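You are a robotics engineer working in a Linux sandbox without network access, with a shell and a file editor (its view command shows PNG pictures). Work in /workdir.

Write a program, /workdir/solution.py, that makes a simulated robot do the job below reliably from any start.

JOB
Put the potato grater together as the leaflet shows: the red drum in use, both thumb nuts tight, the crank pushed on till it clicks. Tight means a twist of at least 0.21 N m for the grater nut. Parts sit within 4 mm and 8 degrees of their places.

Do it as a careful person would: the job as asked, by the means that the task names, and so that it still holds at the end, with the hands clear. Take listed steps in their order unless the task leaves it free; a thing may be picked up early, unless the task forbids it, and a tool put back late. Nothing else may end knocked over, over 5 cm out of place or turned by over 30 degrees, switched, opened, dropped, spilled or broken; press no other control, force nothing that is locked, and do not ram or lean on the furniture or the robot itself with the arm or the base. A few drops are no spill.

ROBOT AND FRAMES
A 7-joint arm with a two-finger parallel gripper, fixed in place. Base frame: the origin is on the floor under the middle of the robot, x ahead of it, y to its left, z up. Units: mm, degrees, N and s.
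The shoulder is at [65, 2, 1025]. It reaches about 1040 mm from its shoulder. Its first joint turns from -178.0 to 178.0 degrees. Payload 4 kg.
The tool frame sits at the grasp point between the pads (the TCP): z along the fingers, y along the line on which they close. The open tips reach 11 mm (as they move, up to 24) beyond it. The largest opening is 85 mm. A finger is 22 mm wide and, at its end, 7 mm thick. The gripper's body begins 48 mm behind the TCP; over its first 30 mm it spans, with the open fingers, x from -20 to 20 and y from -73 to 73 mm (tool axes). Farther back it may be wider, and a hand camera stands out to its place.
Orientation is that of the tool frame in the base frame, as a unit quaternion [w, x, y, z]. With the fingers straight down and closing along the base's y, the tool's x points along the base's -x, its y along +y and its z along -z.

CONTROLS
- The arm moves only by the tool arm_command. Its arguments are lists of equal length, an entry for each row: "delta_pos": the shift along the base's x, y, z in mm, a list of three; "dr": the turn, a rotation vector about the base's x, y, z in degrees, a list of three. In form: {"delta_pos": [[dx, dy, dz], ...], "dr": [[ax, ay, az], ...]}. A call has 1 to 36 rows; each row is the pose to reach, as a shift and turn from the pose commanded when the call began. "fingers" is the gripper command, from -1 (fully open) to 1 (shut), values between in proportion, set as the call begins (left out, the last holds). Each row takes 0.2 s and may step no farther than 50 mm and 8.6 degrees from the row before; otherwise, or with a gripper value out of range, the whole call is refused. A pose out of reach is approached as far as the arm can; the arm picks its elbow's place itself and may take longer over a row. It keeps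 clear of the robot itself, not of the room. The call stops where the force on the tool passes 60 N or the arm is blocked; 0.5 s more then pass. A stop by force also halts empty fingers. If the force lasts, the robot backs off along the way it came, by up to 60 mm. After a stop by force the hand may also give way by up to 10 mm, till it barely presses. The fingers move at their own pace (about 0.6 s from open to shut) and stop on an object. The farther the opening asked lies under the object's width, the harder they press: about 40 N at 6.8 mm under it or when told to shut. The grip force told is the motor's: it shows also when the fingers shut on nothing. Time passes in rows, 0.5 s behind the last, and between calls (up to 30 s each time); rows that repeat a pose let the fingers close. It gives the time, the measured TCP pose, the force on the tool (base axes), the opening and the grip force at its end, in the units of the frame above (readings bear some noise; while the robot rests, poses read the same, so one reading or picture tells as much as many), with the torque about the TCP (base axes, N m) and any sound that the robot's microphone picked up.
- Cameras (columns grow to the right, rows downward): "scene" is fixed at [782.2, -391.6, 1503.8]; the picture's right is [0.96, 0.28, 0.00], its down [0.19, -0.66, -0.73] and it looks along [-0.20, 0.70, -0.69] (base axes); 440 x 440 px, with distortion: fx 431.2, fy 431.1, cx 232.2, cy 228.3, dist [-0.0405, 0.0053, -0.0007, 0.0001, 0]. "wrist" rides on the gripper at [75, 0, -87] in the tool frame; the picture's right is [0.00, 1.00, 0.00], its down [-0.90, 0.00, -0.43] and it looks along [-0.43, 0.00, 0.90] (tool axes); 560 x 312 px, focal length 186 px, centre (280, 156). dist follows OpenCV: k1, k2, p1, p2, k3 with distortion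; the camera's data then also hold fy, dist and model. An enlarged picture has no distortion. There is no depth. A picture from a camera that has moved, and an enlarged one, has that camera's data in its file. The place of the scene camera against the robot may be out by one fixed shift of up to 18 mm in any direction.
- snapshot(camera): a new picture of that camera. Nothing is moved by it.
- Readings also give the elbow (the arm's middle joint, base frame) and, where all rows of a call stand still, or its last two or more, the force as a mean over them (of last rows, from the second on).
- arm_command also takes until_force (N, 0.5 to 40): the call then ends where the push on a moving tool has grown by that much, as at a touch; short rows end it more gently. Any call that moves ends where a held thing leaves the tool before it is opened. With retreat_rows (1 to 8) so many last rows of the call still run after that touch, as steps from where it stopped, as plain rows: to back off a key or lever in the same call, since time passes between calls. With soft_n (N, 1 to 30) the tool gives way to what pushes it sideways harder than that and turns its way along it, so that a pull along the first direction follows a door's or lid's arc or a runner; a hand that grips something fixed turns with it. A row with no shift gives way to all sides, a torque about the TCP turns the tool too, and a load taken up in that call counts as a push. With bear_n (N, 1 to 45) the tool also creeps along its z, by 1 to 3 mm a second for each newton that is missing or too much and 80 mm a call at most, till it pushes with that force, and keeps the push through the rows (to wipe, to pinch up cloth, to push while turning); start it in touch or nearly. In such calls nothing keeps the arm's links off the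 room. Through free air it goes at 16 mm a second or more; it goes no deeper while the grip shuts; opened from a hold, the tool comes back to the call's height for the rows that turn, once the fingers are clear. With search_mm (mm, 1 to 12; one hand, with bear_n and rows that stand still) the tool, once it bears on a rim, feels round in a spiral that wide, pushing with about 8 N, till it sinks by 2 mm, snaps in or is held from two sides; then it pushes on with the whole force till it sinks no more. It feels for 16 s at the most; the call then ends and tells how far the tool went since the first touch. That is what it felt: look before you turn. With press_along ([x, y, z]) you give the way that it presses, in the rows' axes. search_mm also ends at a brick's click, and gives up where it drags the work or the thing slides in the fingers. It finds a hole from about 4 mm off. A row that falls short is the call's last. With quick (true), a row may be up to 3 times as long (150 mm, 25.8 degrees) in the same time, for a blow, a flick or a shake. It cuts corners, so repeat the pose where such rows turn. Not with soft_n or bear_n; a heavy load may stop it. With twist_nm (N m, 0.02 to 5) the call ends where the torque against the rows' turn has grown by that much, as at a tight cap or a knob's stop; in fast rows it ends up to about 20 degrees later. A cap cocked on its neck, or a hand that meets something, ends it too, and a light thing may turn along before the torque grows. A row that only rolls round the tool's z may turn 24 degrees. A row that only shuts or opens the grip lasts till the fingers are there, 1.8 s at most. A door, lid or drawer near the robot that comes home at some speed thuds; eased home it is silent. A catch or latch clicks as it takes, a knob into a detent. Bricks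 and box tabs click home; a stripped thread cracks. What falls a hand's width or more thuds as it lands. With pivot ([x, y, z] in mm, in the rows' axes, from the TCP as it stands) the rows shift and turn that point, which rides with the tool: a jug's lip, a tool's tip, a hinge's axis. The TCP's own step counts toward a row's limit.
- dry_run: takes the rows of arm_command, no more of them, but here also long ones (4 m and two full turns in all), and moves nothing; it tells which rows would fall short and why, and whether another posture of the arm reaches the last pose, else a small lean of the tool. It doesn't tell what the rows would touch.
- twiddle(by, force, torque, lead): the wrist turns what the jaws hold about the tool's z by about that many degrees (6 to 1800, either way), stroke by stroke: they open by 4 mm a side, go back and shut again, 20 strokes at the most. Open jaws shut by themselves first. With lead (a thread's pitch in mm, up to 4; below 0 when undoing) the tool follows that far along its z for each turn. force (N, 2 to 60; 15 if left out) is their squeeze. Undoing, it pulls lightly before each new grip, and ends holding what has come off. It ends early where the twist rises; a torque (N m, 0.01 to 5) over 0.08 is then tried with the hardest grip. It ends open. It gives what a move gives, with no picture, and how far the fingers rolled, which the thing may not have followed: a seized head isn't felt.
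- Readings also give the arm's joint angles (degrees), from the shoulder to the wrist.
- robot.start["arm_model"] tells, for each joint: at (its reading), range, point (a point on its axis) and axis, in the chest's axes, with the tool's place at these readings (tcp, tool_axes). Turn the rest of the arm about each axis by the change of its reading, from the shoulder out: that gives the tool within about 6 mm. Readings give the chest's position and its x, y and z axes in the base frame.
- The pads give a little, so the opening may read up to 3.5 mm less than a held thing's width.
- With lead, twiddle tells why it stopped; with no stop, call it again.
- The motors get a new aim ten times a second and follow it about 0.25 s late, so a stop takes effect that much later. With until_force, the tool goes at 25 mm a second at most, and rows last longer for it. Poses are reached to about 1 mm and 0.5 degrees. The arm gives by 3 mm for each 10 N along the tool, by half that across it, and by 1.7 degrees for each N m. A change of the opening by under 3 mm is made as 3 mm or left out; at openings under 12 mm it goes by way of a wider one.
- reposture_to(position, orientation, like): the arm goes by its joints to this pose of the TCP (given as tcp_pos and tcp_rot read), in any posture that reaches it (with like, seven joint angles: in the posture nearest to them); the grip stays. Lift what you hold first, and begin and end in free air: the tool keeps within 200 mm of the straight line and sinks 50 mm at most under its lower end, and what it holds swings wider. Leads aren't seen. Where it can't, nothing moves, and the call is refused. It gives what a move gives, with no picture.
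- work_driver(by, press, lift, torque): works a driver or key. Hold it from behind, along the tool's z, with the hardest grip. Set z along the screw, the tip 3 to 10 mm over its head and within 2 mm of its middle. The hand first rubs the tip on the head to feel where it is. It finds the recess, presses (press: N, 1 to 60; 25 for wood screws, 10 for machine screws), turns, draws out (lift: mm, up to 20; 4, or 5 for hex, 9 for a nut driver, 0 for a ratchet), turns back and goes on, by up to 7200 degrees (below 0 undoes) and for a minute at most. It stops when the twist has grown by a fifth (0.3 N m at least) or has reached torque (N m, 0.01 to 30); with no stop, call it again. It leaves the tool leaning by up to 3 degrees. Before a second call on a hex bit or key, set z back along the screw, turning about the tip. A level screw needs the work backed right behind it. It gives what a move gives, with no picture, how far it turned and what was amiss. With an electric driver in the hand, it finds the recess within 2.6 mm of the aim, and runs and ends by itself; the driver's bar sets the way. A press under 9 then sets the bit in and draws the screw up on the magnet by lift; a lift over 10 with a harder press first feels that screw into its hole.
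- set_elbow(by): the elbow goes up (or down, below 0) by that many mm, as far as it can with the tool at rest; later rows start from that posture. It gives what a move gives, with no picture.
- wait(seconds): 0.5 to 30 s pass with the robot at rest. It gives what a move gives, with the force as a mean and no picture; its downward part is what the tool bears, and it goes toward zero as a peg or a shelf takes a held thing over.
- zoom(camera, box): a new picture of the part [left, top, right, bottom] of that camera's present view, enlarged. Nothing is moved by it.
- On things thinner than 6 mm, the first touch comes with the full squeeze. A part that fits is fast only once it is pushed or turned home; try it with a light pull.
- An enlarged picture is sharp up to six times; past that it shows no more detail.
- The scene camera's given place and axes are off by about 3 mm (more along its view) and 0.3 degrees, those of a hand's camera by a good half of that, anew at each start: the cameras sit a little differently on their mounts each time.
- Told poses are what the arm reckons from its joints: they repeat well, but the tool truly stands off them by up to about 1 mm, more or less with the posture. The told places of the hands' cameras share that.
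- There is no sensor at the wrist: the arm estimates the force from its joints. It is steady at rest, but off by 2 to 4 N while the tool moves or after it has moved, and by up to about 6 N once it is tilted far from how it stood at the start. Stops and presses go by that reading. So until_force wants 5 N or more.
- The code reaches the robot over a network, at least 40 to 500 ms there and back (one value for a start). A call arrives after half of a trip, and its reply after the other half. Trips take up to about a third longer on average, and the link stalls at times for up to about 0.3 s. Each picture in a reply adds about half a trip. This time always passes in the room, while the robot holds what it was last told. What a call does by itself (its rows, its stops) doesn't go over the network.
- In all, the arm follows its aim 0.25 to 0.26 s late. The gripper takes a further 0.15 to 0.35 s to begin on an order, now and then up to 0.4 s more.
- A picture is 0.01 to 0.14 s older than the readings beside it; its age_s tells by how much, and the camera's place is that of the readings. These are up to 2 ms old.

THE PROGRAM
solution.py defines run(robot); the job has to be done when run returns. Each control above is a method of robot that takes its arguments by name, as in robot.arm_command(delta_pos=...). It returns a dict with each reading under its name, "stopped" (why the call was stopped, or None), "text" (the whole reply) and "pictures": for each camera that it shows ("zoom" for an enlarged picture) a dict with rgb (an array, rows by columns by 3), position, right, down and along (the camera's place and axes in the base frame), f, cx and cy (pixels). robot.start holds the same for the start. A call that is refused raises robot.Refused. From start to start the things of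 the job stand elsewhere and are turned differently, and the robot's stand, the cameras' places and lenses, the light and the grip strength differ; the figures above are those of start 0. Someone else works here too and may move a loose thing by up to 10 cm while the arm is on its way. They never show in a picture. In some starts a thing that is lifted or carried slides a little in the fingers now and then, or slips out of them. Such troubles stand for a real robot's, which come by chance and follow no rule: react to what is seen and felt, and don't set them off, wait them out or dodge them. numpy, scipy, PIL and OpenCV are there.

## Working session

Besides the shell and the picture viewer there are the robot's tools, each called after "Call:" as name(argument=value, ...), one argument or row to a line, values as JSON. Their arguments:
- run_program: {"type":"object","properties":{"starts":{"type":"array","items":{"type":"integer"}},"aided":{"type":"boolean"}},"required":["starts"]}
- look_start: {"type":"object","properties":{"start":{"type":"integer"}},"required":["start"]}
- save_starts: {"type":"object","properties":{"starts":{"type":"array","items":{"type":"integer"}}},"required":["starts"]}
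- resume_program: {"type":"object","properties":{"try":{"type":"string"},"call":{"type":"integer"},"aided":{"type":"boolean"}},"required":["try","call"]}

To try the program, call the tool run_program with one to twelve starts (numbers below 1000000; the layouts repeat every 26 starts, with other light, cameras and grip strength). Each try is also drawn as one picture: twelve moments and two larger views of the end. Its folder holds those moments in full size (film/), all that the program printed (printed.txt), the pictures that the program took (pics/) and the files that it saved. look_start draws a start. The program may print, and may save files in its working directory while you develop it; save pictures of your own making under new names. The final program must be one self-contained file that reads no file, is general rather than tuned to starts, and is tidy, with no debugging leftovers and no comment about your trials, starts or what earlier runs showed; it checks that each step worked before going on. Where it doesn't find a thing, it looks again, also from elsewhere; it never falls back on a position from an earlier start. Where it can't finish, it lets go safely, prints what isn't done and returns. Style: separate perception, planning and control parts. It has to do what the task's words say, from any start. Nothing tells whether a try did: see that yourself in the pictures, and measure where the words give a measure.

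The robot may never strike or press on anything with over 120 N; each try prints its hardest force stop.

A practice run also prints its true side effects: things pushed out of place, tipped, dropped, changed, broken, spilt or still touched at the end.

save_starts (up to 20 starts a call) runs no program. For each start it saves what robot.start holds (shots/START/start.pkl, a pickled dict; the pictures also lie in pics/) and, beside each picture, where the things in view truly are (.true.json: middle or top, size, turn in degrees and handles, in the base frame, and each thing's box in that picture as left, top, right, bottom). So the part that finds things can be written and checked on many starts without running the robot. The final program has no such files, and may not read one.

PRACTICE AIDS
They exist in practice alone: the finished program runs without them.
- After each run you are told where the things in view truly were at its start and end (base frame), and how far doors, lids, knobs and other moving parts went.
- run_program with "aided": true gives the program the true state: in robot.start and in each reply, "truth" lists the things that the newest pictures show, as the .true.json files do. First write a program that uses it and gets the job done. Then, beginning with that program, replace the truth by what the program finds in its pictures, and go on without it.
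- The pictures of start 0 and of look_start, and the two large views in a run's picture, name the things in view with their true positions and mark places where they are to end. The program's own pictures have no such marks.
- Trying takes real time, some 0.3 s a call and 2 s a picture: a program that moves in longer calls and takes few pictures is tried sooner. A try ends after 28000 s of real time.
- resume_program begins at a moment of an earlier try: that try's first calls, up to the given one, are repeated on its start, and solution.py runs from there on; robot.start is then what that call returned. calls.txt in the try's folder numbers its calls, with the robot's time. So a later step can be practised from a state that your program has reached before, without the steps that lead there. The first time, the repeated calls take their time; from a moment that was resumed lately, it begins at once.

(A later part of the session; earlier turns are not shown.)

```bash
cd /workdir; cat src/e_scene.py; cat src/c_kinds.py
```

```text
class Scene:
    """What is known of the table and of the things on it."""

    FOUND = 0.56
    ON_TOP, ANYWHERE = (-3, DECK + 3), (-3, 200)

    def __init__(self):
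        self.camera = Camera()
        self.table, self.rim = None, None
        self.things = [Thing(name, kind) for name, kind in make_kinds().items()
                       for _ in range(2 if name in ("plate", "block", "nut") else 1)]
        self.base = self.things[0]
        self.fitted = {}

    def named(self, name):
        return [thing for thing in self.things if thing.name == name]

    def others(self, *left_out):
        return [thing for thing in self.things if thing.pose is not None and thing not in left_out]

    def loose_parts(self, *left_out):
        return [thing for thing in self.others(*left_out, *self.fitted.values()) if thing.kind.grips]

    def inside_rim(self, points):
        """How far the points lie within the table's rim."""
        return -(points[:, :2] @ self.rim[:, :2].T + self.rim[:, 2]).max(1)

    def find_table(self, views):
        """Finds the table's rim; its height, if not yet known, is that at which the views agree best on its colour."""
        middle = np.mean([view.eye[:2] for view in views], axis=0)
        axis = np.arange(-900, 900, 8.0)
        cells = np.stack(np.meshgrid(middle[0] + axis, middle[1] + axis, indexing="ij"), -1).reshape(-1, 2)
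        maps = [np.where(np.isinf(view.depths([], 0)), cv2.blur(view.likeness(TABLE), (5, 5)), np.nan) for view in views]

        def from_above(height):
            layers = []
            for view, likeness in zip(views, maps):
                pixels, depth = view.project(np.c_[cells, np.full(len(cells), height)])
                columns, rows = pixels.clip(0, (view.width - 1, view.height - 1)).astype(int).T
                layers.append(np.where(depth < 800, likeness[rows, columns], np.nan))
            seen = ~np.isnan(layers)
            layers, count = np.nan_to_num(layers), seen.sum(0)
            mean = layers.sum(0) / np.maximum(count, 1)
            return mean, np.sum(seen * (layers - mean) ** 2) / np.sum(layers[:, count > 1])

        if self.base.pose is None:
            self.table = min(views[0].eye[2] - np.arange(280, 600, 10.0), key=lambda height: from_above(height)[1])
        top = ndimage.binary_opening((from_above(self.table)[0] > 0.6).reshape(len(axis), -1), iterations=2)
        labels, _ = ndimage.label(ndimage.binary_dilation(top, iterations=8))
        sizes = np.bincount(labels[top])
        self.rim = ConvexHull(cells[(top & (sizes[labels] > 0.15 * sizes.max())).ravel()]).equations

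    def put(self, thing, where):
        """Notes a thing's pose; what is fitted to the base moves with it."""
        if thing is self.base and thing.pose is not None:
            for part in self.fitted.values():
                part.pose = where @ inverse(thing.pose) @ part.pose
        if not thing.kind.spin:
            level = np.cross(Z, where[:3, 2]) if abs(where[2, 2]) < 0.999 else self.base.pose[:3, 0]
            across = unit(np.cross(where[:3, 2], level))
            where = pose(where[:3, 3], np.c_[np.cross(across, where[:3, 2]), across, where[:3, 2]])
        thing.pose = where

    def accept(self, thing, fit):
        good = fit is not None and fit.quality > self.FOUND
        if good:
            self.put(thing, fit.pose)
        return good

    def search(self, thing, views, heights):
        return Search(thing.kind, views, self.others(thing), self.table, heights)

    def find(self, thing, views, heights=ON_TOP, beyond_rim=20):
        """Seeks a thing all over the views."""
        search = self.search(thing, views, (-3, 3) if len(thing.kind.rests) == 1 else heights)
        beyond_rim += 100 * (thing.kind.colour in (RED, BLUE, YELLOW))
        return self.accept(thing, search.best(*search.seeds(40000, lambda at: self.inside_rim(at) > -beyond_rim)))

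    def find_near(self, thing, views, guess, spread=6.0):
        """Seeks a thing about a guess, in any orientation."""
        lowest = apply(guess, thing.shape.corners)[:, 2].min() - self.table
        search = self.search(thing, views, (-3, lowest + 30 if thing.kind.grips else 3))
        return self.accept(thing, search.best(*search.seeds_about(guess, spread, 4000)))

    def fit_in_seat(self, thing, views, seat, starts, give):
        """The best fit that comes of some poses, and with a give, both in the frame of a seat."""
        starts = seat.pose @ np.array(starts)
        scores = self.search(thing, views, self.ANYWHERE).scores(starts[:, :3, :3], starts[:, :3] @ np.r_[thing.shape.middle, 1], 3)
        fits = [refine(thing.shape, starts[k], views, self.others(thing), 2, give, seat.pose) for k in np.argsort(-scores)[:8]]
        return max(fits, key=lambda fit: fit.evidence)

    def find_on_shaft(self, crank, views, seat):
        """Seeks the crank on its shaft, turned any way."""
        starts = [pose(along * Z, turn(Z, angle)) for angle in range(0, 360, 2) for along in range(-8, 9, 2)]
        return self.accept(crank, self.fit_in_seat(crank, views, seat, starts, (1, 1, 4, 1.5, 1.5, 10)))

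    def find_on_plate(self, block, views, seat):
        """Seeks a block on its plate, which may lean either way in its slot."""
        foot = (DECK - seat.pattern.pose[2, 3]) * Z
        starts = [turned(np.eye(4), turn(Y, lean), foot) for lean in np.linspace(-6, 6, 9)]
        fit = self.fit_in_seat(block, views, seat, starts, (2, 1, 0.5, 1, 2, 2))
        if fit.edges > 0.55:
            self.put(block, fit.pose)
        return fit.edges > 0.55

    def fit(self, thing, views, span=3.0, give=None):
        give = give or (FLAT if thing.tilt < 0.3 or not thing.kind.grips else FREE)
        return refine(thing.shape, thing.pose, views, self.others(thing), span, give)

    def square_up(self, thing, views):
        """Takes a thing that stands or lies nearly square as quite square, unless the views speak against that."""
        if thing.tilt < 7:
            square = turned(thing.pose, turn_between(thing.pose[:3, :3] @ thing.rest, Z), thing.middle)
            fit = refine(thing.shape, square, views, self.others(thing), 2, FLAT)
            if fit.edges > self.fit(thing, views, 2, FREE).edges - 0.035:
                self.put(thing, fit.pose)

    def fit_held(self, thing, known, view):
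        """Fits a thing between the pads, which leave it little freedom but to slide down and to swing.
        known lists the poses, in the tool frame, in which it has been held. Gives the fit, and whether it is a new one."""
        spots = apply(known[-1], np.vstack([thing.shape.wire, thing.shape.skin_at]))
        gaps = view.hand.gaps(spots)[:, :2].min(1)
        across, twists = view.tool[:3, 1], thing.kind.twists
        side = unit(np.cross(across, -Z))
        pinch = pose(apply(view.tool, spots[gaps < gaps.min() + 1.5].mean(0) * (1, 0, 1)), np.c_[side, across, np.cross(side, across)])

        def fit(start):
            return refine(thing.shape, start, [view], self.others(), 2, HELD + np.r_[np.zeros(5), twists / 3], pinch)

        def merit(other):
            return other.evidence / (1 + min(turn_size(other.pose, still.pose) / 12, 0.7))

        still = max((fit(turned(view.tool @ within, turn(pinch[:3, 2], angle), pinch[:3, 3]))
                     for within in known for angle in range(-twists, twists + 1, 4)), key=lambda other: other.evidence)
        search = Search(thing.kind, [view], self.others(), self.table, self.ANYWHERE)
        slid = max(map(fit, search.slides(still.pose, pinch)), key=merit)
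        if merit(slid) > 1.7 * still.evidence and slid.quality > max(still.quality + 0.11, 0.55):
            return slid, True
        return still, False

    def refit_base(self, views):
        """Follows the base if it has been pushed a little."""
        return self.accept(self.base, self.fit(self.base, views)) or self.find_near(self.base, views, self.base.pose, 12)

    def find_base(self, views):
        search = self.search(self.base, views, (-20, 15))
        found = self.accept(self.base, search.best(*search.seeds(40000, lambda at: self.inside_rim(at) > 0)))
        if found:
            self.table = self.base.pose[2, 3]
        return found

    def calibrate(self, views):
        """Learns how the camera sits, and the table's height, from views of the base from several sides."""
        base = self.base
        for span in (2.5, 2):
            slips = [self.search(base, [view], self.ON_TOP).slip(base.pose) for view in views]
            base.pose = refine(base.shape, base.pose, views, self.others(base), span, (10, 10, 10, 0.02, 0.02, 5),
                               camera=self.camera, slips=slips).pose
        self.table = base.pose[2, 3]

    def find_missing(self, views, heights=ON_TOP):
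        for thing in self.things:
            if thing.pose is None:
                self.find(thing, views, heights)

    def review(self, views, *left_out):
        """Checks the loose things that the views show well, and gives those that are not where they were."""
        gone = []
        for thing in self.others(self.base, *left_out, *self.fitted.values()):
            spots = apply(thing.pose, thing.shape.skin_at[:60])
            if thing.name == "leaflet" or max(view.shows(spots, self.others(thing)).mean() for view in views) < 0.5:
                continue
            fit = self.fit(thing, views, give=(3, 3, 2, 0.1, 0.1, 3) if len(thing.kind.rests) == 1 else (3, 3, 3, 5, 5, 5))
            if not self.accept(thing, fit) and fit.quality < 0.5 and fit.shown > 3:
                gone.append(thing)
        return gone

    def find_again(self, things, views):
        """Seeks things that have gone. Those that are not found are left where they were, to be kept clear of."""
        places = [thing.pose for thing in things]
        for thing in things:
            thing.pose = None
        found = [thing for thing in things if self.find(thing, views) or self.find(thing, views, self.ANYWHERE)]
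        for thing, place in zip(things, places):
            if thing not in found:
                thing.pose = place
        return found

    def clearance(self, body, where, things, enough):
        """How near a body comes to the table and to the things, up to enough."""
        vertices = apply(where, body.vertices)
        least, back = min(enough, vertices[:, 2].min() - self.table), inverse(where)
        for thing in things:
            shape, relative = thing.shape, back @ thing.pose
            if least < -3 or body.gap(apply(relative, shape.middle)[None])[0] > shape.radius + least:
                continue
            for one, points in ((body, apply(relative, shape.wire)), (shape, apply(inverse(relative), body.vertices))):
                margin = max(least, 0)
                points = points[((points > one.low - margin) & (points < one.high + margin)).all(1)]
                if len(points):
                    least = min(least, one.gap(points).min())
        return float(least)
@dataclass
class Grip:
    """A way to pinch a part, in its own frame. The fingers point toward, or swing by up to so many degrees
    about the line across which they close; their tips go past the point by one of the depths, the first best.
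    The point may lie up to aside mm off the middle of the pads."""
    at: tuple
    across: np.ndarray
    width: float
    toward: np.ndarray
    swing: float
    depths: tuple
    cost: float = 0.0
    aside: float = 8.0


@dataclass(eq=False)
class Hold:
    """The tool's pose in a part's frame, and the part's width between the pads."""
    tool: np.ndarray
    width: float
    cost: float

    def outline(self):
        """A fixed number of the hand's outermost points."""
        return apply(self.tool, np.resize(hand_solids(round(self.width)).corners, (48, 3)))


@dataclass
class Kind:
    """spin: so many turns about z leave it the same (0: round). rests: its axes that may point up.
    topples: whether it falls over when stood on a level top with its z upright.
    twists: by how many degrees it may turn between the pads, about the upright."""
    shape: Shape
    colour: int
    spin: int
    rests: tuple
    grips: tuple = ()
    topples: bool = False
    twists: int = 0

    def twins(self):
        """The turns that leave it the same, a round thing's in steps."""
        return np.array([pose(rot=turn(Z, a)) for a in np.arange(0, 360, 360 / (self.spin or 24))])

    def holds(self):
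        """All ways to hold it in which only the pads touch it."""
        holds = []
        for grip in self.grips:
            swings = [swing for swing in range(-165, 181, 15) if abs(swing) <= grip.swing]
            asides = [aside for aside in (0, -4, 4, -8, 8) if abs(aside) <= grip.aside]
            for swing, side, aside, (rank, depth) in itertools.product(swings, (1, -1), asides, enumerate(grip.depths)):
                z, y = turn(grip.across, swing) @ grip.toward, side * unit(grip.across)
                tool = pose(grip.at, np.c_[np.cross(y, z), y, z]) @ pose((aside, 0, depth - tip_reach(grip.width)))
                gaps = hand_solids(round(grip.width)).gaps(apply(inverse(tool), self.shape.wire))
                if gaps[:, 2:].min() > 2 and gaps[:, :2].min() > -1.5:
                    holds.append(Hold(tool, grip.width, grip.cost + rank + aside ** 2 / 16))
        return holds

    def apart(self, a, b):
        """How far two of its poses lie apart, in mm and degrees."""
        degrees = min(turn_size(a @ twin, b) for twin in self.twins) if self.spin else angle_between(a[:3, 2], b[:3, 2])
        return float(np.linalg.norm(apply(a, self.shape.middle) - apply(b, self.shape.middle))), degrees


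@dataclass(eq=False)
class Thing:
    name: str
    kind: Kind
    pose: np.ndarray = None

    @property
    def shape(self):
        return self.kind.shape

    @property
    def middle(self):
        return apply(self.pose, self.shape.middle)

    @property
    def rest(self):
        """The direction, in its own frame, that would point up if it stood or lay square."""
        up = self.pose[2, :3]
        sides = [X, Y] if self.kind.spin else [unit(up * (1, 1, 0))]
        return max((sign * way for way in (*sides, Z) for sign in (1, -1)), key=lambda way: way @ up)

    @property
    def tilt(self):
        return angle_between(self.rest, self.pose[2, :3])


def make_kinds():
    drum = (Grip((0, 0, 58), Y, 54, X, 75, (10,), 0, 0), Grip((0, 0, 40), Y, 54, X, 75, (10,), 0.5, 0),
            Grip((0, 0, 76), Y, 54, X, 75, (10,), 0.5, 0), Grip((0, 0, 86), Y, 54.4, -Z, 30, (11,), 0, 0),
            Grip((0, 0, 30), Y, 54.4, Z, 30, (11,), 1, 0), Grip((0, 0, 110), Y, 10, -Z, 30, (10,), 3, 0))
    chute = (Grip((0, 0, 36), X, 60, -Z, 90, (9, -6), 0, 0), Grip((0, 0, 36), Y, 48, -Z, 90, (9, -6), 0, 0),
             Grip((0, 18, 24), X, 60, Z, 180, (0,), 4, 0), Grip((22, 0, 24), Y, 48, Z, 180, (0,), 4, 0),
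             Grip((0, 60, 2), X, 28, -Y, 180, (8, 2), 5, 0))
    dish = (Grip((29.8, 44.8, 22), X + Y, 14.7, -Z, 15, (9,), 0, 0), Grip((29.8, -44.8, 22), X - Y, 14.7, -Z, 15, (9,), 0, 0),
            Grip((0, 30, 17), X, 69, -Z, 180, (4,), 2, 4), Grip((0, 0, 17), X, 69, -Z, 180, (6, -4), 1, 4),
            Grip((33.4, 25, 22), X, 2.6, -Z, 60, (8,), 4, 0), Grip((33.4, -25, 22), X, 2.6, -Z, 60, (8,), 4, 0),
            Grip((0, 48.4, 22), Y, 2.6, -Z, 45, (8,), 4, 0), Grip((28, 0, 14.85), Z, 29.7, -X, 60, (5,), 4, 0))
    plate = (Grip((0, 0, 54), Y, 56, -Z, 60, (18, 8), 0, 0), Grip((0, 0, 45), Y, 56, -Z, 180, (2, -2, -6), 3),
             Grip((0, 0, 60), X, 8, -Z, 45, (22, 10), 2, 0), Grip((0, 0, 50), X, 8, -Z, 180, (4, -3, -10), 3, 4))
    brush = (Grip((0, 0, 105), Y, 22, -Z, 90, (9, 3, 0)), Grip((0, 0, 70), Y, 12, X, 75, (4, 1), 2))
    crank = (Grip((26, 0, 17.35), Z, 5.3, Y, 180, (7, 2), 0, 4), Grip((52, 0, 39), X, 22, Y, 180, (7, 2), 4, 4),
             Grip((52, 0, 39), Y, 22, X, 180, (7, 2), 4, 4), Grip((26, 0, 17.35), Y, 13, -Z, 180, (4, 0), 4, 4),
             Grip((0, 0, 10), Y, 22, -Z, 180, (6, 2), 5, 4))
    pusher = tuple(Grip((0, 0, 69), turn(Z, a) @ X, 29.7, -Z, 90, (9, 2), 0, 0) for a in range(0, 180, 30)) + (
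        Grip((0, 0, 25), X, 52.2, Z, 180, (8, -2), 2, 0), Grip((0, 0, 25), Y, 40, Z, 180, (8, -2), 2, 0))
    nut = (Grip((0, 0, 11.5), Y, 27.7, X, 90, (6, 3, 0)),)
    block = (Grip((0, 0, 16), Y, 24, -Z, 180, (6, 2, -1)), Grip((0, 0, 16), X, 18, -Z, 180, (6, 2, -1)),
             Grip((0, 0, 12.5), Z, 25, X, 180, (5, 1), 0.5))
    return {
        "base": Kind(base_shape(), GREEN, 1, (Z,)),
        "socket board": Kind(socket_board_shape(), WOOD, 1, (Z,)),
        "parts board": Kind(parts_board_shape(), WOOD, 1, (Z,)),
        "leaflet": Kind(leaflet_shape(), WHITE, 1, (Z,)),
        "red drum": Kind(drum_shape(RED), RED, 0, (X, Z, -Z), drum, True),
        "blue drum": Kind(drum_shape(BLUE), BLUE, 0, (Z, X, -Z), drum, True),
        "yellow drum": Kind(drum_shape(YELLOW), YELLOW, 0, (Z, X, -Z), drum, True),
        "chute": Kind(chute_shape(), WHITE, 2, (Z, -Z, -unit((43.8, 0, 26))), chute),
        "dish": Kind(dish_shape(), WHITE, 2, (Z, -Z, Y, X), dish, twists=8),
        "plate": Kind(plate_shape(), BLACK, 2, (Z, X, Y), plate, True),
        "brush": Kind(brush_shape(), WHITE, 0, (Z, X), brush, True),
        "crank": Kind(crank_shape(), BLACK, 1, (Y, -Y, Z, -Z), crank, True),
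        "pusher": Kind(pusher_shape(), WOOD, 2, (Z, X, Y, -Z), pusher),
        "nut": Kind(nut_shape(), BLACK, 0, (Z, -Z, X), nut),
        "block": Kind(block_shape(), BRASS, 2, (Z, X, Y, -Z), block),
    }


@dataclass(eq=False)
class Seat:
    """A place for a part: its pose, the way in which it goes in, and how far before the end it may first touch."""
    name: str
    pose: np.ndarray
    engage: float = 0.0
    way: np.ndarray = field(default_factory=lambda: -Z)
    cost: float = 0.0
    carrier: Thing = None
    pattern: "Seat" = None

    def on(self, carrier):
        """This seat, given in the frame of a base or board, where that stands now."""
        return Seat(self.name, carrier.pose @ self.pose, self.engage, carrier.pose[:3, :3] @ self.way, self.cost, carrier, self)

    def misfit(self, thing):
        """How far a thing is from sitting here: mm short along the way in, mm aside, and degrees."""
        goal = self.pose
        if self.name == "crank":
            goal = goal @ pose(rot=turn(Z, heading(goal[:3, :3].T @ thing.pose[:3, 0])))
        off = apply(goal, thing.shape.middle) - thing.middle
        short = float(off @ self.way)
        return short, float(np.linalg.norm(off - short * self.way)), thing.kind.apart(thing.pose, goal)[1]


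LYING = np.c_[-Z, Y, X]

# Where parts can be put by, in the frames of the boards.
STANDS = (
    *(("socket board", "plate", Seat("slot", pose((x, -110, BOARD_TOP + 1)), 14)) for x in SPARE_SLOTS),
    *(("socket board", "drum", Seat("socket", pose((*at, 12)), 22)) for at in SPARE_SOCKETS),
    ("socket board", "brush", Seat("socket", pose((*SPARE_BRUSH_SOCKET, BOARD_TOP + 1)), 24)),
    *(("parts board", "drum", Seat("cradle", pose(CRADLE, turn(Z, yaw) @ LYING) @ pose(-58 * Z))) for yaw in (0, 180)),
)

# The leaflet's steps, in the frame of the base.
SEATS = (
    *(Seat("plate", pose((x, 0, DECK)), 20) for x in SLOTS),
    Seat("dish", pose((MID, 0, DECK)), 20),
    Seat("red drum", pose((MID - 58, 0, AXLE), LYING), 22),
    *(Seat("block", pose((x, 0, 91)), 12) for x in SLOTS),
    Seat("chute", pose((MID, 0, POST_TOP)), 18),
    *(Seat("nut", pose((MID, y, POST_TOP + 4.2)), 14) for y in POSTS),
    Seat("crank", pose((MID + 64, 0, AXLE), LYING), 14, -X),
    Seat("pusher", pose((MID, 0, POST_TOP + 2)), 46),
    Seat("brush", pose((*BRUSH_SOCKET, DECK)), 23),
    Seat("blue drum", pose((*BLUE_SOCKET, SOCKET_TOP - 22)), 22),
    Seat("yellow drum", pose((*YELLOW_SOCKET, SOCKET_TOP - 22)), 22),
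)
LOOSE_SEATS = SEATS[-4:]
```

```bash
cd /workdir; cat src/f_plan.py
```

```text
# ======================================================================================
# Planning
# ======================================================================================

DOWN = np.diag([-1.0, 1.0, -1.0])


def ramp(value, fine, limit):
    """0 while a value is fine, 1 at its limit, and without end beyond."""
    share = np.maximum((value - fine) / (limit - fine), 0)
    return np.where(share > 1, np.inf, share ** 2)


class Kinematics:
    """The arm with its elbow up. A posture lists azimuth, shoulder, elbow and the three wrist angles."""

    def __init__(self, start):
        model = start["arm_model"]
        points = np.array(model["point"], float)
        self.shoulder = np.r_[points[0, :2], points[1, 2]] + start["chest position"]
        self.upper, self.fore, self.hand = (np.linalg.norm(a - b) for a, b in (
            (points[1], points[3]), (points[3], points[5]), (points[5], model["tcp"])))
        self.longest = self.upper + self.fore - 9

    def polar(self, point):
        return float(np.linalg.norm(point[:2] - self.shoulder[:2])), heading(point - self.shoulder)

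    def postures(self, tools):
        """The postures for some tool poses, and the wrist's distances from the shoulder."""
        wrist = tools[:, :3, 3] - self.hand * tools[:, :3, 2] - self.shoulder
        reach = np.linalg.norm(wrist, axis=1)
        azimuth = np.arctan2(wrist[:, 1], wrist[:, 0])
        elbow = np.arccos(np.clip((reach ** 2 - self.upper ** 2 - self.fore ** 2) / (2 * self.upper * self.fore), -1, 1))
        shoulder = np.arccos(wrist[:, 2] / reach) - np.arctan2(self.fore * np.sin(elbow), self.upper + self.fore * np.cos(elbow))
        forearm = Rotation.from_euler("ZY", np.c_[azimuth, shoulder + elbow]).as_matrix()
        rest = forearm.transpose(0, 2, 1) @ tools[:, :3, :3]
        return np.degrees(np.c_[azimuth, shoulder, elbow, np.arctan2(rest[:, 1, 2], rest[:, 0, 2]),
                                np.arccos(rest[:, 2, 2].clip(-1, 1)), np.arctan2(-rest[:, 2, 1], rest[:, 2, 0])]), reach

    def posture(self, tool):
        return self.postures(tool[None])[0][0]

    def tool(self, posture):
        azimuth, shoulder, elbow, twist, bend, roll = posture
        upper = turn(Z, azimuth) @ turn(Y, shoulder)
        fore = upper @ turn(Y, elbow)
        hand = fore @ turn(Z, twist) @ turn(Y, bend) @ turn(Z, roll + 180)
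        return pose(self.shoulder + self.upper * upper[:, 2] + self.fore * fore[:, 2] + self.hand * hand[:, 2], hand)

    def joints(self, tool):
        """The readings of the seven joints in that posture."""
        azimuth, shoulder, elbow, twist, bend, roll = self.posture(tool)
        return [azimuth, shoulder, 0.0, elbow, -twist, bend, -roll]

    def strain(self, tools):
        """How awkward some tool poses are: 0 if easy, without end if out of reach."""
        postures, reach = self.postures(tools)
        _, _, elbow, twist, bend, roll = postures.T
        return (3 * ramp(reach, self.longest - 30, self.longest) + 3 * ramp(elbow, 130, 141) + 3 * ramp(-bend, -28, -13)
                + 2 * ramp(bend, 95, 111) + 8 * ramp(abs(twist), 45, 95) + 3 * ramp(abs(roll), 105, 155))

    def within_reach(self, tool):
        """The pose, moved on the level towards or away from the shoulder if the arm needs that."""
        wrist = tool[:3, 3] - self.hand * tool[:3, 2] - self.shoulder
        out = np.linalg.norm(wrist[:2])
        most = np.sqrt(max((self.longest - 4) ** 2 - wrist[2] ** 2, 0))
        return shifted(tool, np.r_[wrist[:2], 0] * (np.clip(out, 270, most) / out - 1))


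def blend(a, b, share):
    return pose(a[:3, 3] + share * (b[:3, 3] - a[:3, 3]), from_rotvec(share * rotvec(b[:3, :3] @ a[:3, :3].T)) @ a[:3, :3])


def straight(a, b, mm, degrees=8.0):
    """Evenly spaced poses from just after a to b."""
    count = int(np.ceil(max(np.linalg.norm(b[:3, 3] - a[:3, 3]) / mm, turn_size(a, b) / degrees, 1e-6)))
    return [blend(a, b, (k + 1) / count) for k in range(count)]


def cheapest(ease, further):
    """The least sum of a known cost and a further one that is worked out only where it may matter."""
    best = (np.inf, None, None)
    for k in np.argsort(ease):
        if ease[k] >= best[0] - 0.05:
            break
        cost, detail = further(k)
        if ease[k] + cost < best[0]:
            best = (ease[k] + cost, k, detail)
    return best


@dataclass(eq=False)
class Move:
    """Taking a thing at one tool pose, with the fingers opened so far, and putting it in a seat."""
    pick: np.ndarray
    opening: float
    hold: Hold
    seat: Seat
    goal: np.ndarray
    cost: float


@dataclass(eq=False)
class Load:
    """A thing in the hand: its pose in the tool frame as last measured, those in which it was gripped and came to rest
    after slides, the opening that it gives, the step that it is for, if any, and the tries to put it."""
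    thing: Thing
    within: np.ndarray
    gripped: list
    width: float
    move: Move
    step: Seat
    tries: int = 0


class Ways:
    """The ways in which a thing can get to one of some seats, being put by on stands where that helps.
    Costs are first reckoned from the arm's reach alone. What is in the hand's way is looked at only along the
    way that seems best, till that stays the best."""

    DETOUR = 7.0

    def __init__(self, planner, thing, seats, stands=(), held=None, ignored=()):
        kind, self.planner = thing.kind, planner
        self.things = planner.scene.others(thing, *ignored)
        self.holds = [held] * bool(held) + (kind.holds if stands or not held else [])
        self.finals, self.ends = len(seats), [*seats, *stands]
        self.starts = [Thing(thing.name, kind, where) for where in (thing.pose, *(stand.pose for stand in stands))]
        self.goals = [planner.goals(kind, end) for end in self.ends]
        tools, outlines = np.array([hold.tool for hold in self.holds]), np.array([hold.outline for hold in self.holds])
        self.put_ease = [planner.ease(goals, tools, outlines, end) + extras for end, (goals, extras) in zip(self.ends, self.goals)]
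        first = np.zeros((len(tools), 1)) if held else planner.ease(thing.pose @ kind.twins, tools, outlines)
        self.take_ease = [first, *self.put_ease[self.finals:]]
        self.take = np.array([ease.min(1) for ease in self.take_ease]) + [hold.cost for hold in self.holds]
        self.put = np.array([ease.min(1) + end.cost for ease, end in zip(self.put_ease, self.ends)])
        self.takes, self.puts = {}, {}
        if held:
            self.take[1:, 0] = self.take[0, 1:] = np.inf
            self.takes[0, 0] = None, held.width

    def likeliest(self):
        """The cost and the legs (start, hold, end) of the way that seems best."""
        rest = np.where(np.arange(len(self.ends)) < self.finals, 0, np.inf)
        for _ in range(3 if len(self.starts) > 1 else 0):
            rest[self.finals:] = self.DETOUR + (self.take[1:] + (self.put + rest[:, None]).min(0)).min(1)
        onward = (self.put + rest[:, None]).min(0)
        cost, start, legs = (self.take[0] + onward).min(), 0, []
        while np.isfinite(cost) and (start > 0 or not legs):
            hold = (self.take[start] + onward).argmin()
            legs.append((start, hold, (self.put[:, hold] + rest).argmin()))
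            start = legs[-1][2] - self.finals + 1
        return cost, legs

    def check_take(self, start, h):
        if (start, h) not in self.takes:
            thing, hold = self.starts[start], self.holds[h]
            tools = thing.pose @ thing.kind.twins @ hold.tool
            cost, k, opening = cheapest(self.take_ease[start][h], lambda k: self.planner.pick_cost(thing, tools[k], hold, self.things))
            self.take[start, h], self.takes[start, h] = cost + hold.cost, (tools[k or 0], opening)
        return self.take[start, h]

    def check_put(self, end, h):
        if (end, h) not in self.puts:
            seat, hold, goals = self.ends[end], self.holds[h], self.goals[end][0]
            cost, k, _ = cheapest(self.put_ease[end][h], lambda k: (self.planner.put_cost(goals[k] @ hold.tool, hold, seat, self.things), None))
            self.put[end, h], self.puts[end, h] = cost + seat.cost, goals[k or 0]
        return self.put[end, h]

    def first_move(self, limit=np.inf):
        """The first move of the best way, with the cost of the whole way, if that is under the limit."""
        move = None
        for tried in range(4000):
            cost, legs = self.likeliest()
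            if cost >= limit - (0.1 + 0.01 * tried if move else 0):
                break
            cost = self.DETOUR * (len(legs) - 1)
            for start, hold, end in legs[:1] + legs[:0:-1]:
                cost += self.check_take(start, hold) if cost < limit else 0
                cost += self.check_put(end, hold) if cost < limit else 0
            if cost < limit:
                (_, hold, end), limit = legs[0], cost
                move = Move(*self.takes[0, hold], self.holds[hold], self.ends[end], self.puts[end, hold], cost)
        return move


class Planner:
    BACK_OFF = 45.0
    RELEASE = 8.0
    TALLEST = 150.0
    TRIES = 3

    def __init__(self, scene, kinematics):
        self.scene, self.kinematics = scene, kinematics

    def ease(self, poses, tools, outlines, seat=None):
        """The cost of each hold on a thing in each of some poses, minding only the arm's reach and the table."""
        lean = np.degrees(np.arccos(np.clip(-tools[:, :3, 2] @ poses[:, 2, :3].T, -1, 1)))
        costs = (10 if seat and seat.engage else 6) * (lean / 66) ** 2 + 20 * ramp(lean, 60, 82)
        costs[(outlines @ poses[:, 2, :3].T).min(1) + poses[:, 2, 3] < self.scene.table + 1.2] = np.inf
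        if seat and seat.name == "nut":
            costs[(tools[:, 2, 2] > -0.995) | (np.linalg.norm(tools[:, :2, 3], axis=1) > 2.5)] = np.inf
        if seat and seat.name == "crank":
            # A pad square behind its arm pushes it straightest; and its hub should face the camera.
            costs[np.abs(tools[:, 2, 1]) < 0.98] += 14
            costs[tools[:, 0, 0] > 0] += 2
        holds, twins = np.nonzero(np.isfinite(costs))
        if len(holds):
            at = poses[twins] @ tools[holds]
            costs[holds, twins] += self.kinematics.strain(at) + 0.3 * self.kinematics.strain(at @ pose(-self.BACK_OFF * Z))
        return costs

    def hand_room(self, tool, opening, things, backs=(0.0,), way=None):
        way = tool[:3, 2] if way is None else way
        room = 7.0
        for back in backs:
            room = self.scene.clearance(hand_solids(round(opening)), shifted(tool, -back * way), things, room)
            if room < 1:
                break
        return room

    @staticmethod
    def squeeze_cost(room):
        return float(4 * ramp(-room, -7, -1.2))

    def pick_cost(self, thing, tool, hold, things):
        """The cost of what is near the hand as it comes, closes and lifts, and the opening to come with."""
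        room = self.hand_room(tool, hold.width, things, (0, 15, 35), -Z)
        best = (np.inf, None)
        for extra, cost in ((18, 0.0), (12, 0.6), (8, 1.5)) if room > 1.2 else ():
            opening = min(max(hold.width + extra, 16), 85)
            if self.hand_room(tool, opening, [thing], (0, 12, 25)) > 1.2:
                near = min(room, self.hand_room(tool, opening, things, (0, 12, 25, self.BACK_OFF)))
                best = min(best, (cost + self.squeeze_cost(near), opening), key=lambda option: option[0])
                if near >= room:
                    break
        return best

    def put_cost(self, tool, hold, seat, things):
        room = self.hand_room(tool, hold.width, things, (0, 12, 25, 50), seat.way)
        if room > 1.2:
            room = min(room, self.hand_room(tool, hold.width + self.RELEASE, things, (0, 12, 25, self.BACK_OFF)) + 1)
        return self.squeeze_cost(room)

    @staticmethod
    def goals(kind, seat):
        """The poses that count as being in a seat, and what each costs."""
        if seat.name == "crank":
            angles = np.arange(-90, 91, 15)
            return np.array([seat.pose @ pose(rot=turn(Z, a)) for a in angles]), np.abs(angles) / 90
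        return seat.pose @ kind.twins, 0.0

    def free_spots(self, thing, count):
        """Level places near the arm's easy reach with room to put a thing down."""
        scene, shoulder = self.scene, self.kinematics.shoulder
        grid = np.array([shoulder + turn(Z, azimuth) @ (out, 0, 0)
                         for out in range(350, 720, 15) for azimuth in np.arange(-180, 180, 1.5)])
        grid = grid[scene.inside_rim(grid) > 40]
        grid[:, 2], edge = scene.table, scene.inside_rim(grid) - 25
        for board in scene.others():
            if board.name.endswith("board") or board is scene.base:
                inside = (board.shape.high[:2] - np.abs(apply(inverse(board.pose), grid)[:, :2])).min(1)
                grid[inside > 0, 2] += BOARD_TOP
                edge = np.minimum(edge, -inside if board is scene.base else np.abs(inside))
        points = np.vstack([apply(other.pose, np.vstack([other.shape.wire, other.shape.skin_at]))
                            for other in scene.others(thing)])
        away = cKDTree(points[points[:, 2] > scene.table + BOARD_TOP + 3, :2]).query(grid[:, :2])[0]
        size = min(thing.shape.radius, 45)
        merit = np.where(edge > 0.85 * size + 4, np.minimum(away, 90 + 0.1 * away), 0)
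        merit = merit - np.abs(np.linalg.norm(grid[:, :2] - shoulder[:2], axis=1) - 530) / 12
        spots = []
        while len(spots) < count and merit.max() > size:
            spots.append(grid[merit.argmax()])
            merit[np.linalg.norm(grid - spots[-1], axis=1) < 90] = 0
        return spots

    def stands(self, thing):
        """Seats in which a thing can be put by: those that the boards have for it, and free spots."""
        scene, kind = self.scene, thing.kind
        seats = [seat.on(board) for name, part, seat in STANDS if thing.name.endswith(part)
                 for board in scene.named(name) if board.pose is not None]
        for spot, up in itertools.product(self.free_spots(thing, 3), kind.rests):
            lying = abs(up[2]) < 1
            steps = 12 if lying else 0 if kind.topples else 6 if kind.spin else 1
            for yaw in 30 * np.arange(steps):
                rot = turn(Z, yaw) @ turn_between(up, Z)
                under = (*(rot @ kind.shape.middle)[:2], (kind.shape.corners @ up).min())
                seats.append(Seat("spot", pose(spot - under, rot), cost=5.0 * (lying and not kind.spin)))
        return [seat for seat in seats
                if scene.clearance(kind.shape, shifted(seat.pose, 6 * Z), scene.others(thing, seat.carrier), 6) > 5]

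    def next_move(self, thing, seat, held=None, ignored=()):
        """The move that puts a thing in its seat, or else the one that puts it by for a better grip."""
        move = Ways(self, thing, [seat], (), held, ignored).first_move()
        if move and move.cost < Ways.DETOUR + 1:
            return move
        return Ways(self, thing, [seat], self.stands(thing), held, ignored).first_move(move.cost if move else np.inf) or move

    def aside(self, thing, held=None, clear_of=()):
        """The cheapest move that puts a thing by, if it can be well away from some points."""
        def away(stand, points):
            return min((np.linalg.norm(apply(stand.pose, thing.shape.middle) - point) for point in points), default=np.inf)

        stands = [stand for stand in self.stands(thing) if held or away(stand, [thing.middle]) > 50]
        stands = [replace(stand, cost=stand.cost + max(170 - away(stand, clear_of), 0) / 3) for stand in stands]
        return Ways(self, thing, stands, (), held).first_move() if stands else None

    def onward(self, load):
        """The move for a load: as planned, or planned anew if it has shifted or does not go in."""
        thing, move, hold = load.thing, load.move, Hold(inverse(load.within), load.width, 0)
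        mm, degrees = thing.kind.apart(load.within, inverse(move.hold.tool))
        seat = move.seat.pattern.on(move.seat.carrier) if move.seat.carrier else move.seat
        if load.tries < self.TRIES and mm < 3 and degrees < 5 and np.allclose(seat.pose, move.seat.pose):
            return move
        if load.tries < self.TRIES and load.step:
            move = self.next_move(thing, load.step.on(self.scene.base), hold)
            if move:
                return move
        return self.aside(thing, hold)

    def in_the_way(self, thing, seat, move):
        """The loose parts that lean on a thing, lie where it is to go, or make it much harder to fit."""
        scene = self.scene

        def gap(other, *poses):
            raised = Thing(other.name, other.kind, shifted(other.pose, 300 * Z))
            return min(scene.clearance(thing.shape, shifted(where, 300 * Z), [raised], 150) for where in poses)

        near = [other for other in scene.loose_parts(thing) if gap(other, thing.pose, seat.pose) < 150]
        found = [other for other in near if gap(other, seat.pose, shifted(seat.pose, -25 * seat.way)) < 3
                 or (gap(other, thing.pose) < 3 and other.tilt > max(8, thing.tilt))]
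        if near and not found and (move is None or move.cost > 14):
            free = self.next_move(thing, seat, ignored=near)
            if free and (move is None or free.cost < move.cost - 12):
                direct = Ways(self, thing, [seat], ignored=near).first_move() or free
                tools = [free.pick, direct.goal @ direct.hold.tool]
                found = [other for other in near if min(self.hand_room(tool, free.opening, [other], (0, 25, 50)) for tool in tools) < 4]
        return found

    def room_along(self, tools, opening, load, enough):
        """The least room for the hand, and for what it holds, along some tool poses."""
        things = self.scene.others(load.thing if load else None)
        for tool in tools:
            enough = self.scene.clearance(hand_solids(round(opening)), tool, things, enough)
            if load:
                enough = self.scene.clearance(load.thing.shape, tool @ load.within, things, enough)
        return enough

    def swing(self, a, b, pace=42):
        """Tool poses from a to b along which the joints turn evenly, at a pace that swells and fades."""
        first, last = self.kinematics.posture(a), self.kinematics.posture(b)
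        shares = np.linspace(0, 1, 25)
        tools = [self.kinematics.tool(first + share * (last - first)) for share in shares]
        rows = np.cumsum([0] + [max(np.linalg.norm(p[:3, 3] - q[:3, 3]) / pace, turn_size(p, q) / 7.4, 1e-6)
                                for p, q in zip(tools, tools[1:])])
        paces = np.r_[0.4, np.ones(int(rows[-1])), 0.4]
        marks = np.interp(np.cumsum(paces) / paces.sum() * rows[-1], rows, shares)
        return [self.kinematics.tool(first + share * (last - first)) for share in marks[:-1]] + [b]

    def arch(self, tools, opening, load, room):
        """The tool poses, raised into one hump that leaves so much room."""
        def raised(tool, height):
            return self.kinematics.within_reach(shifted(tool, (height - tool[2, 3]) * Z)) if height > tool[2, 3] + 3 else tool

        def lowest(tool):
            heights = tool[2, 3] + np.arange(0, 290, 18)
            return next((h for h in heights if self.room_along([raised(tool, h)], opening, load, room) >= room), heights[-1])

        heights = ndimage.maximum_filter1d([lowest(tool) for tool in tools], 3)
        heights = np.minimum(np.maximum.accumulate(heights), np.maximum.accumulate(heights[::-1])[::-1])
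        rows = np.arange(len(tools))
        return list(map(raised, tools, (heights - 22 * np.abs(rows[:, None] - rows)).max(1)))

    def hazard(self, tools, load):
        """How bad a way is: for the arm's reach, and for the load if it fell from high up or near the table's rim."""
        tools = np.array(tools)
        hazard = np.isinf(self.kinematics.strain(tools)).sum()
        if load:
            places = (tools @ load.within)[:, :3] @ np.r_[load.thing.shape.middle, 1]
            hazard += np.exp(-self.scene.inside_rim(places) / (60 + places[:, 2] - self.scene.table)).sum()
        return hazard

    def route(self, a, b, opening, load=None):
        """Tool poses from a to b, as low as leaves room, and round tall things where that is safer than over them."""
        distance = np.linalg.norm(a[:3, 3] - b[:3, 3])
        far = distance > 60 or turn_size(a, b) > 20
        room = 28 if far else min(self.room_along([a, b], opening, load, 13) - 1, 12)
        level, ways = [a] + self.swing(a, b, 28 if load else 40), []
        bows = np.sin(np.linspace(0, np.pi, len(level))) ** 2
        for bulge in (0, -60, 60, -120, 120, -180, 180):
            if abs(bulge) < 8 * len(level) and (not ways or self.hazard(ways[0], load)):
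                outward = [unit((tool[:3, 3] - self.kinematics.shoulder) * (1, 1, 0)) for tool in level]
                bowed = [self.kinematics.within_reach(shifted(tool, bulge * bow * out)) if abs(bulge * bow) > 1 else tool
                         for tool, bow, out in zip(level, bows, outward)]
                over = self.arch(bowed, opening, load, room)
                up = straight(a, over[0], 28) + [over[0]] if over[0] is not a else []
                down = [over[-1]] + straight(over[-1], b, 28) if over[-1] is not b else []
                ways.append(up + over[1:] + down)
        return min(ways, key=lambda way: self.hazard(way, load))

    def poke(self, thing, point, way, *left_out):
        """A tool pose in which the tips of the shut fingers, leaning back, reach to a point of a thing from one side."""
        vertices = hand_solids(0).vertices
        tips, tools = vertices[vertices[:, 2] > tip_reach(0) - 8], []
        for lean, aside, roll in itertools.product((13, 22, 32, 42), (0, -20, 20), (0, 90, 180, 270)):
            rot = turn(way, aside) @ turn(np.cross(way, Z), lean) @ turn(Z, heading(way) + roll) @ DOWN
            ahead = tips @ rot.T @ way
            tools.append(pose(point - rot @ tips[ahead > ahead.max() - 0.1].mean(0), rot))
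        things = self.scene.others(thing, *left_out)
        best = cheapest(self.kinematics.strain(np.array(tools)),
                        lambda k: (self.squeeze_cost(self.hand_room(tools[k], 0, things, (0, 10, 20), way)), None))[1]
        return None if best is None else tools[best]

    def clear_distance(self, thing, goal, seat, least):
        """How far before its goal a thing has to be to have good room, there and above."""
        things = self.scene.others(thing)
        tight = [back for back in np.arange(least, 150, 6) if seat.way[2] < -0.5 or back == least
                 if self.scene.clearance(thing.shape, shifted(goal, -back * seat.way), things, 12) < 12]
        return max(tight) + 6 if tight else least

    def lookout(self, azimuth, side):
        """A tool pose high above the table, fingers down, with the camera turned to one side."""
        return pose(self.kinematics.shoulder + turn(Z, azimuth) @ (560, 0, 65), turn(Z, azimuth + (90 * side or 180)) @ DOWN)

    def calibration_poses(self, mount, target, start):
        """Tool poses that look at a point from the left and from the right, upright and leaning."""
        azimuth, tools = self.kinematics.polar(target)[1], []
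        first = np.sign(self.kinematics.posture(start)[5]) or 1
        for yaw, lean in ((100, 0), (100, 25), (0, 0), (-100, 25), (-100, 0)):
            options = []
            for less, distance in itertools.product((0, 20, 40), (260, 290, 320, 350)):
                rot = turn(Z, azimuth + 180 - first * np.sign(yaw) * (abs(yaw) - less)) @ turn(Y, lean) @ DOWN
                ray = unit((-0.5, 0, 1)) if not lean else unit((-1, 0, 1))
                options.append(pose(target - rot @ (mount[:3, 3] + distance * ray), rot))
            free = [tool for tool, strain in zip(options, self.kinematics.strain(np.array(options)))
                    if strain < 3 and self.room_along([tool], 85, None, 35) >= 35
                    and apply(tool, hand_solids(85).vertices)[:, 2].min() > self.scene.table + self.TALLEST + 25]
            tools += free[:1]
        return tools

    def viewpoints(self, mount, target, radius, start, left_out=(), count=2):
        """Tool poses, fingers down, from which the camera sees a ball well and from different sides."""
        things = [thing for thing in self.scene.others(*left_out) if not thing.name.endswith("board")]
        azimuth, distance = self.kinematics.polar(target)[1], max(215, 2.2 * radius)
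        tools, costs = [], []
        for yaw, ahead, aside, scale in itertools.product(range(-120, 121, 30), (22, 38), (-0.6, -0.3, 0, 0.3, 0.6), (1, 1.3, 1.7)):
            rot = turn(Z, azimuth + 180 + yaw) @ DOWN
            ray = unit((-np.sin(np.radians(ahead)), aside, np.cos(np.radians(ahead))))
            if ahead > 30 or abs(aside) < 0.1:
                tools.append(pose(target - rot @ (mount[:3, 3] + scale * distance * ray), rot))
                costs.append(5 * (scale - 1) + abs(aside))
        tools = np.array(tools)
        eyes = (tools @ mount)[:, :3, 3]
        postures = self.kinematics.postures(tools)[0]
        costs = np.array(costs) + self.kinematics.strain(tools)
        spots = target + 0.6 * radius * spread_directions(14) * (1, 1, 0.4)
        chosen, here = [], self.kinematics.posture(start)

        def hindrance(k):
            if self.room_along([tools[k]], 85, None, 35) < 35:
                return np.inf, None
            hidden = hand_solids(85, False).hides(apply(inverse(tools[k]), spots), mount[:3, 3])
            for thing in things:
                back = inverse(thing.pose)
                hidden |= thing.shape.hides(apply(back, spots + 0.5 * radius * unit(eyes[k] - spots)), apply(back, eyes[k]))
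            return 6 * hidden.mean(), None

        for _ in range(count):
            travel = np.abs(postures - here).max(1) / 60
            k = cheapest(costs + travel, hindrance)[1]
            if k is None:
                break
            chosen.append(tools[k])
            here = postures[k]
            apart = np.degrees(np.arccos(np.clip(unit(eyes - target) @ unit(eyes[k] - target), -1, 1)))
            costs = costs + 8 * np.maximum(1 - apart / 42, 0)
        return chosen
```

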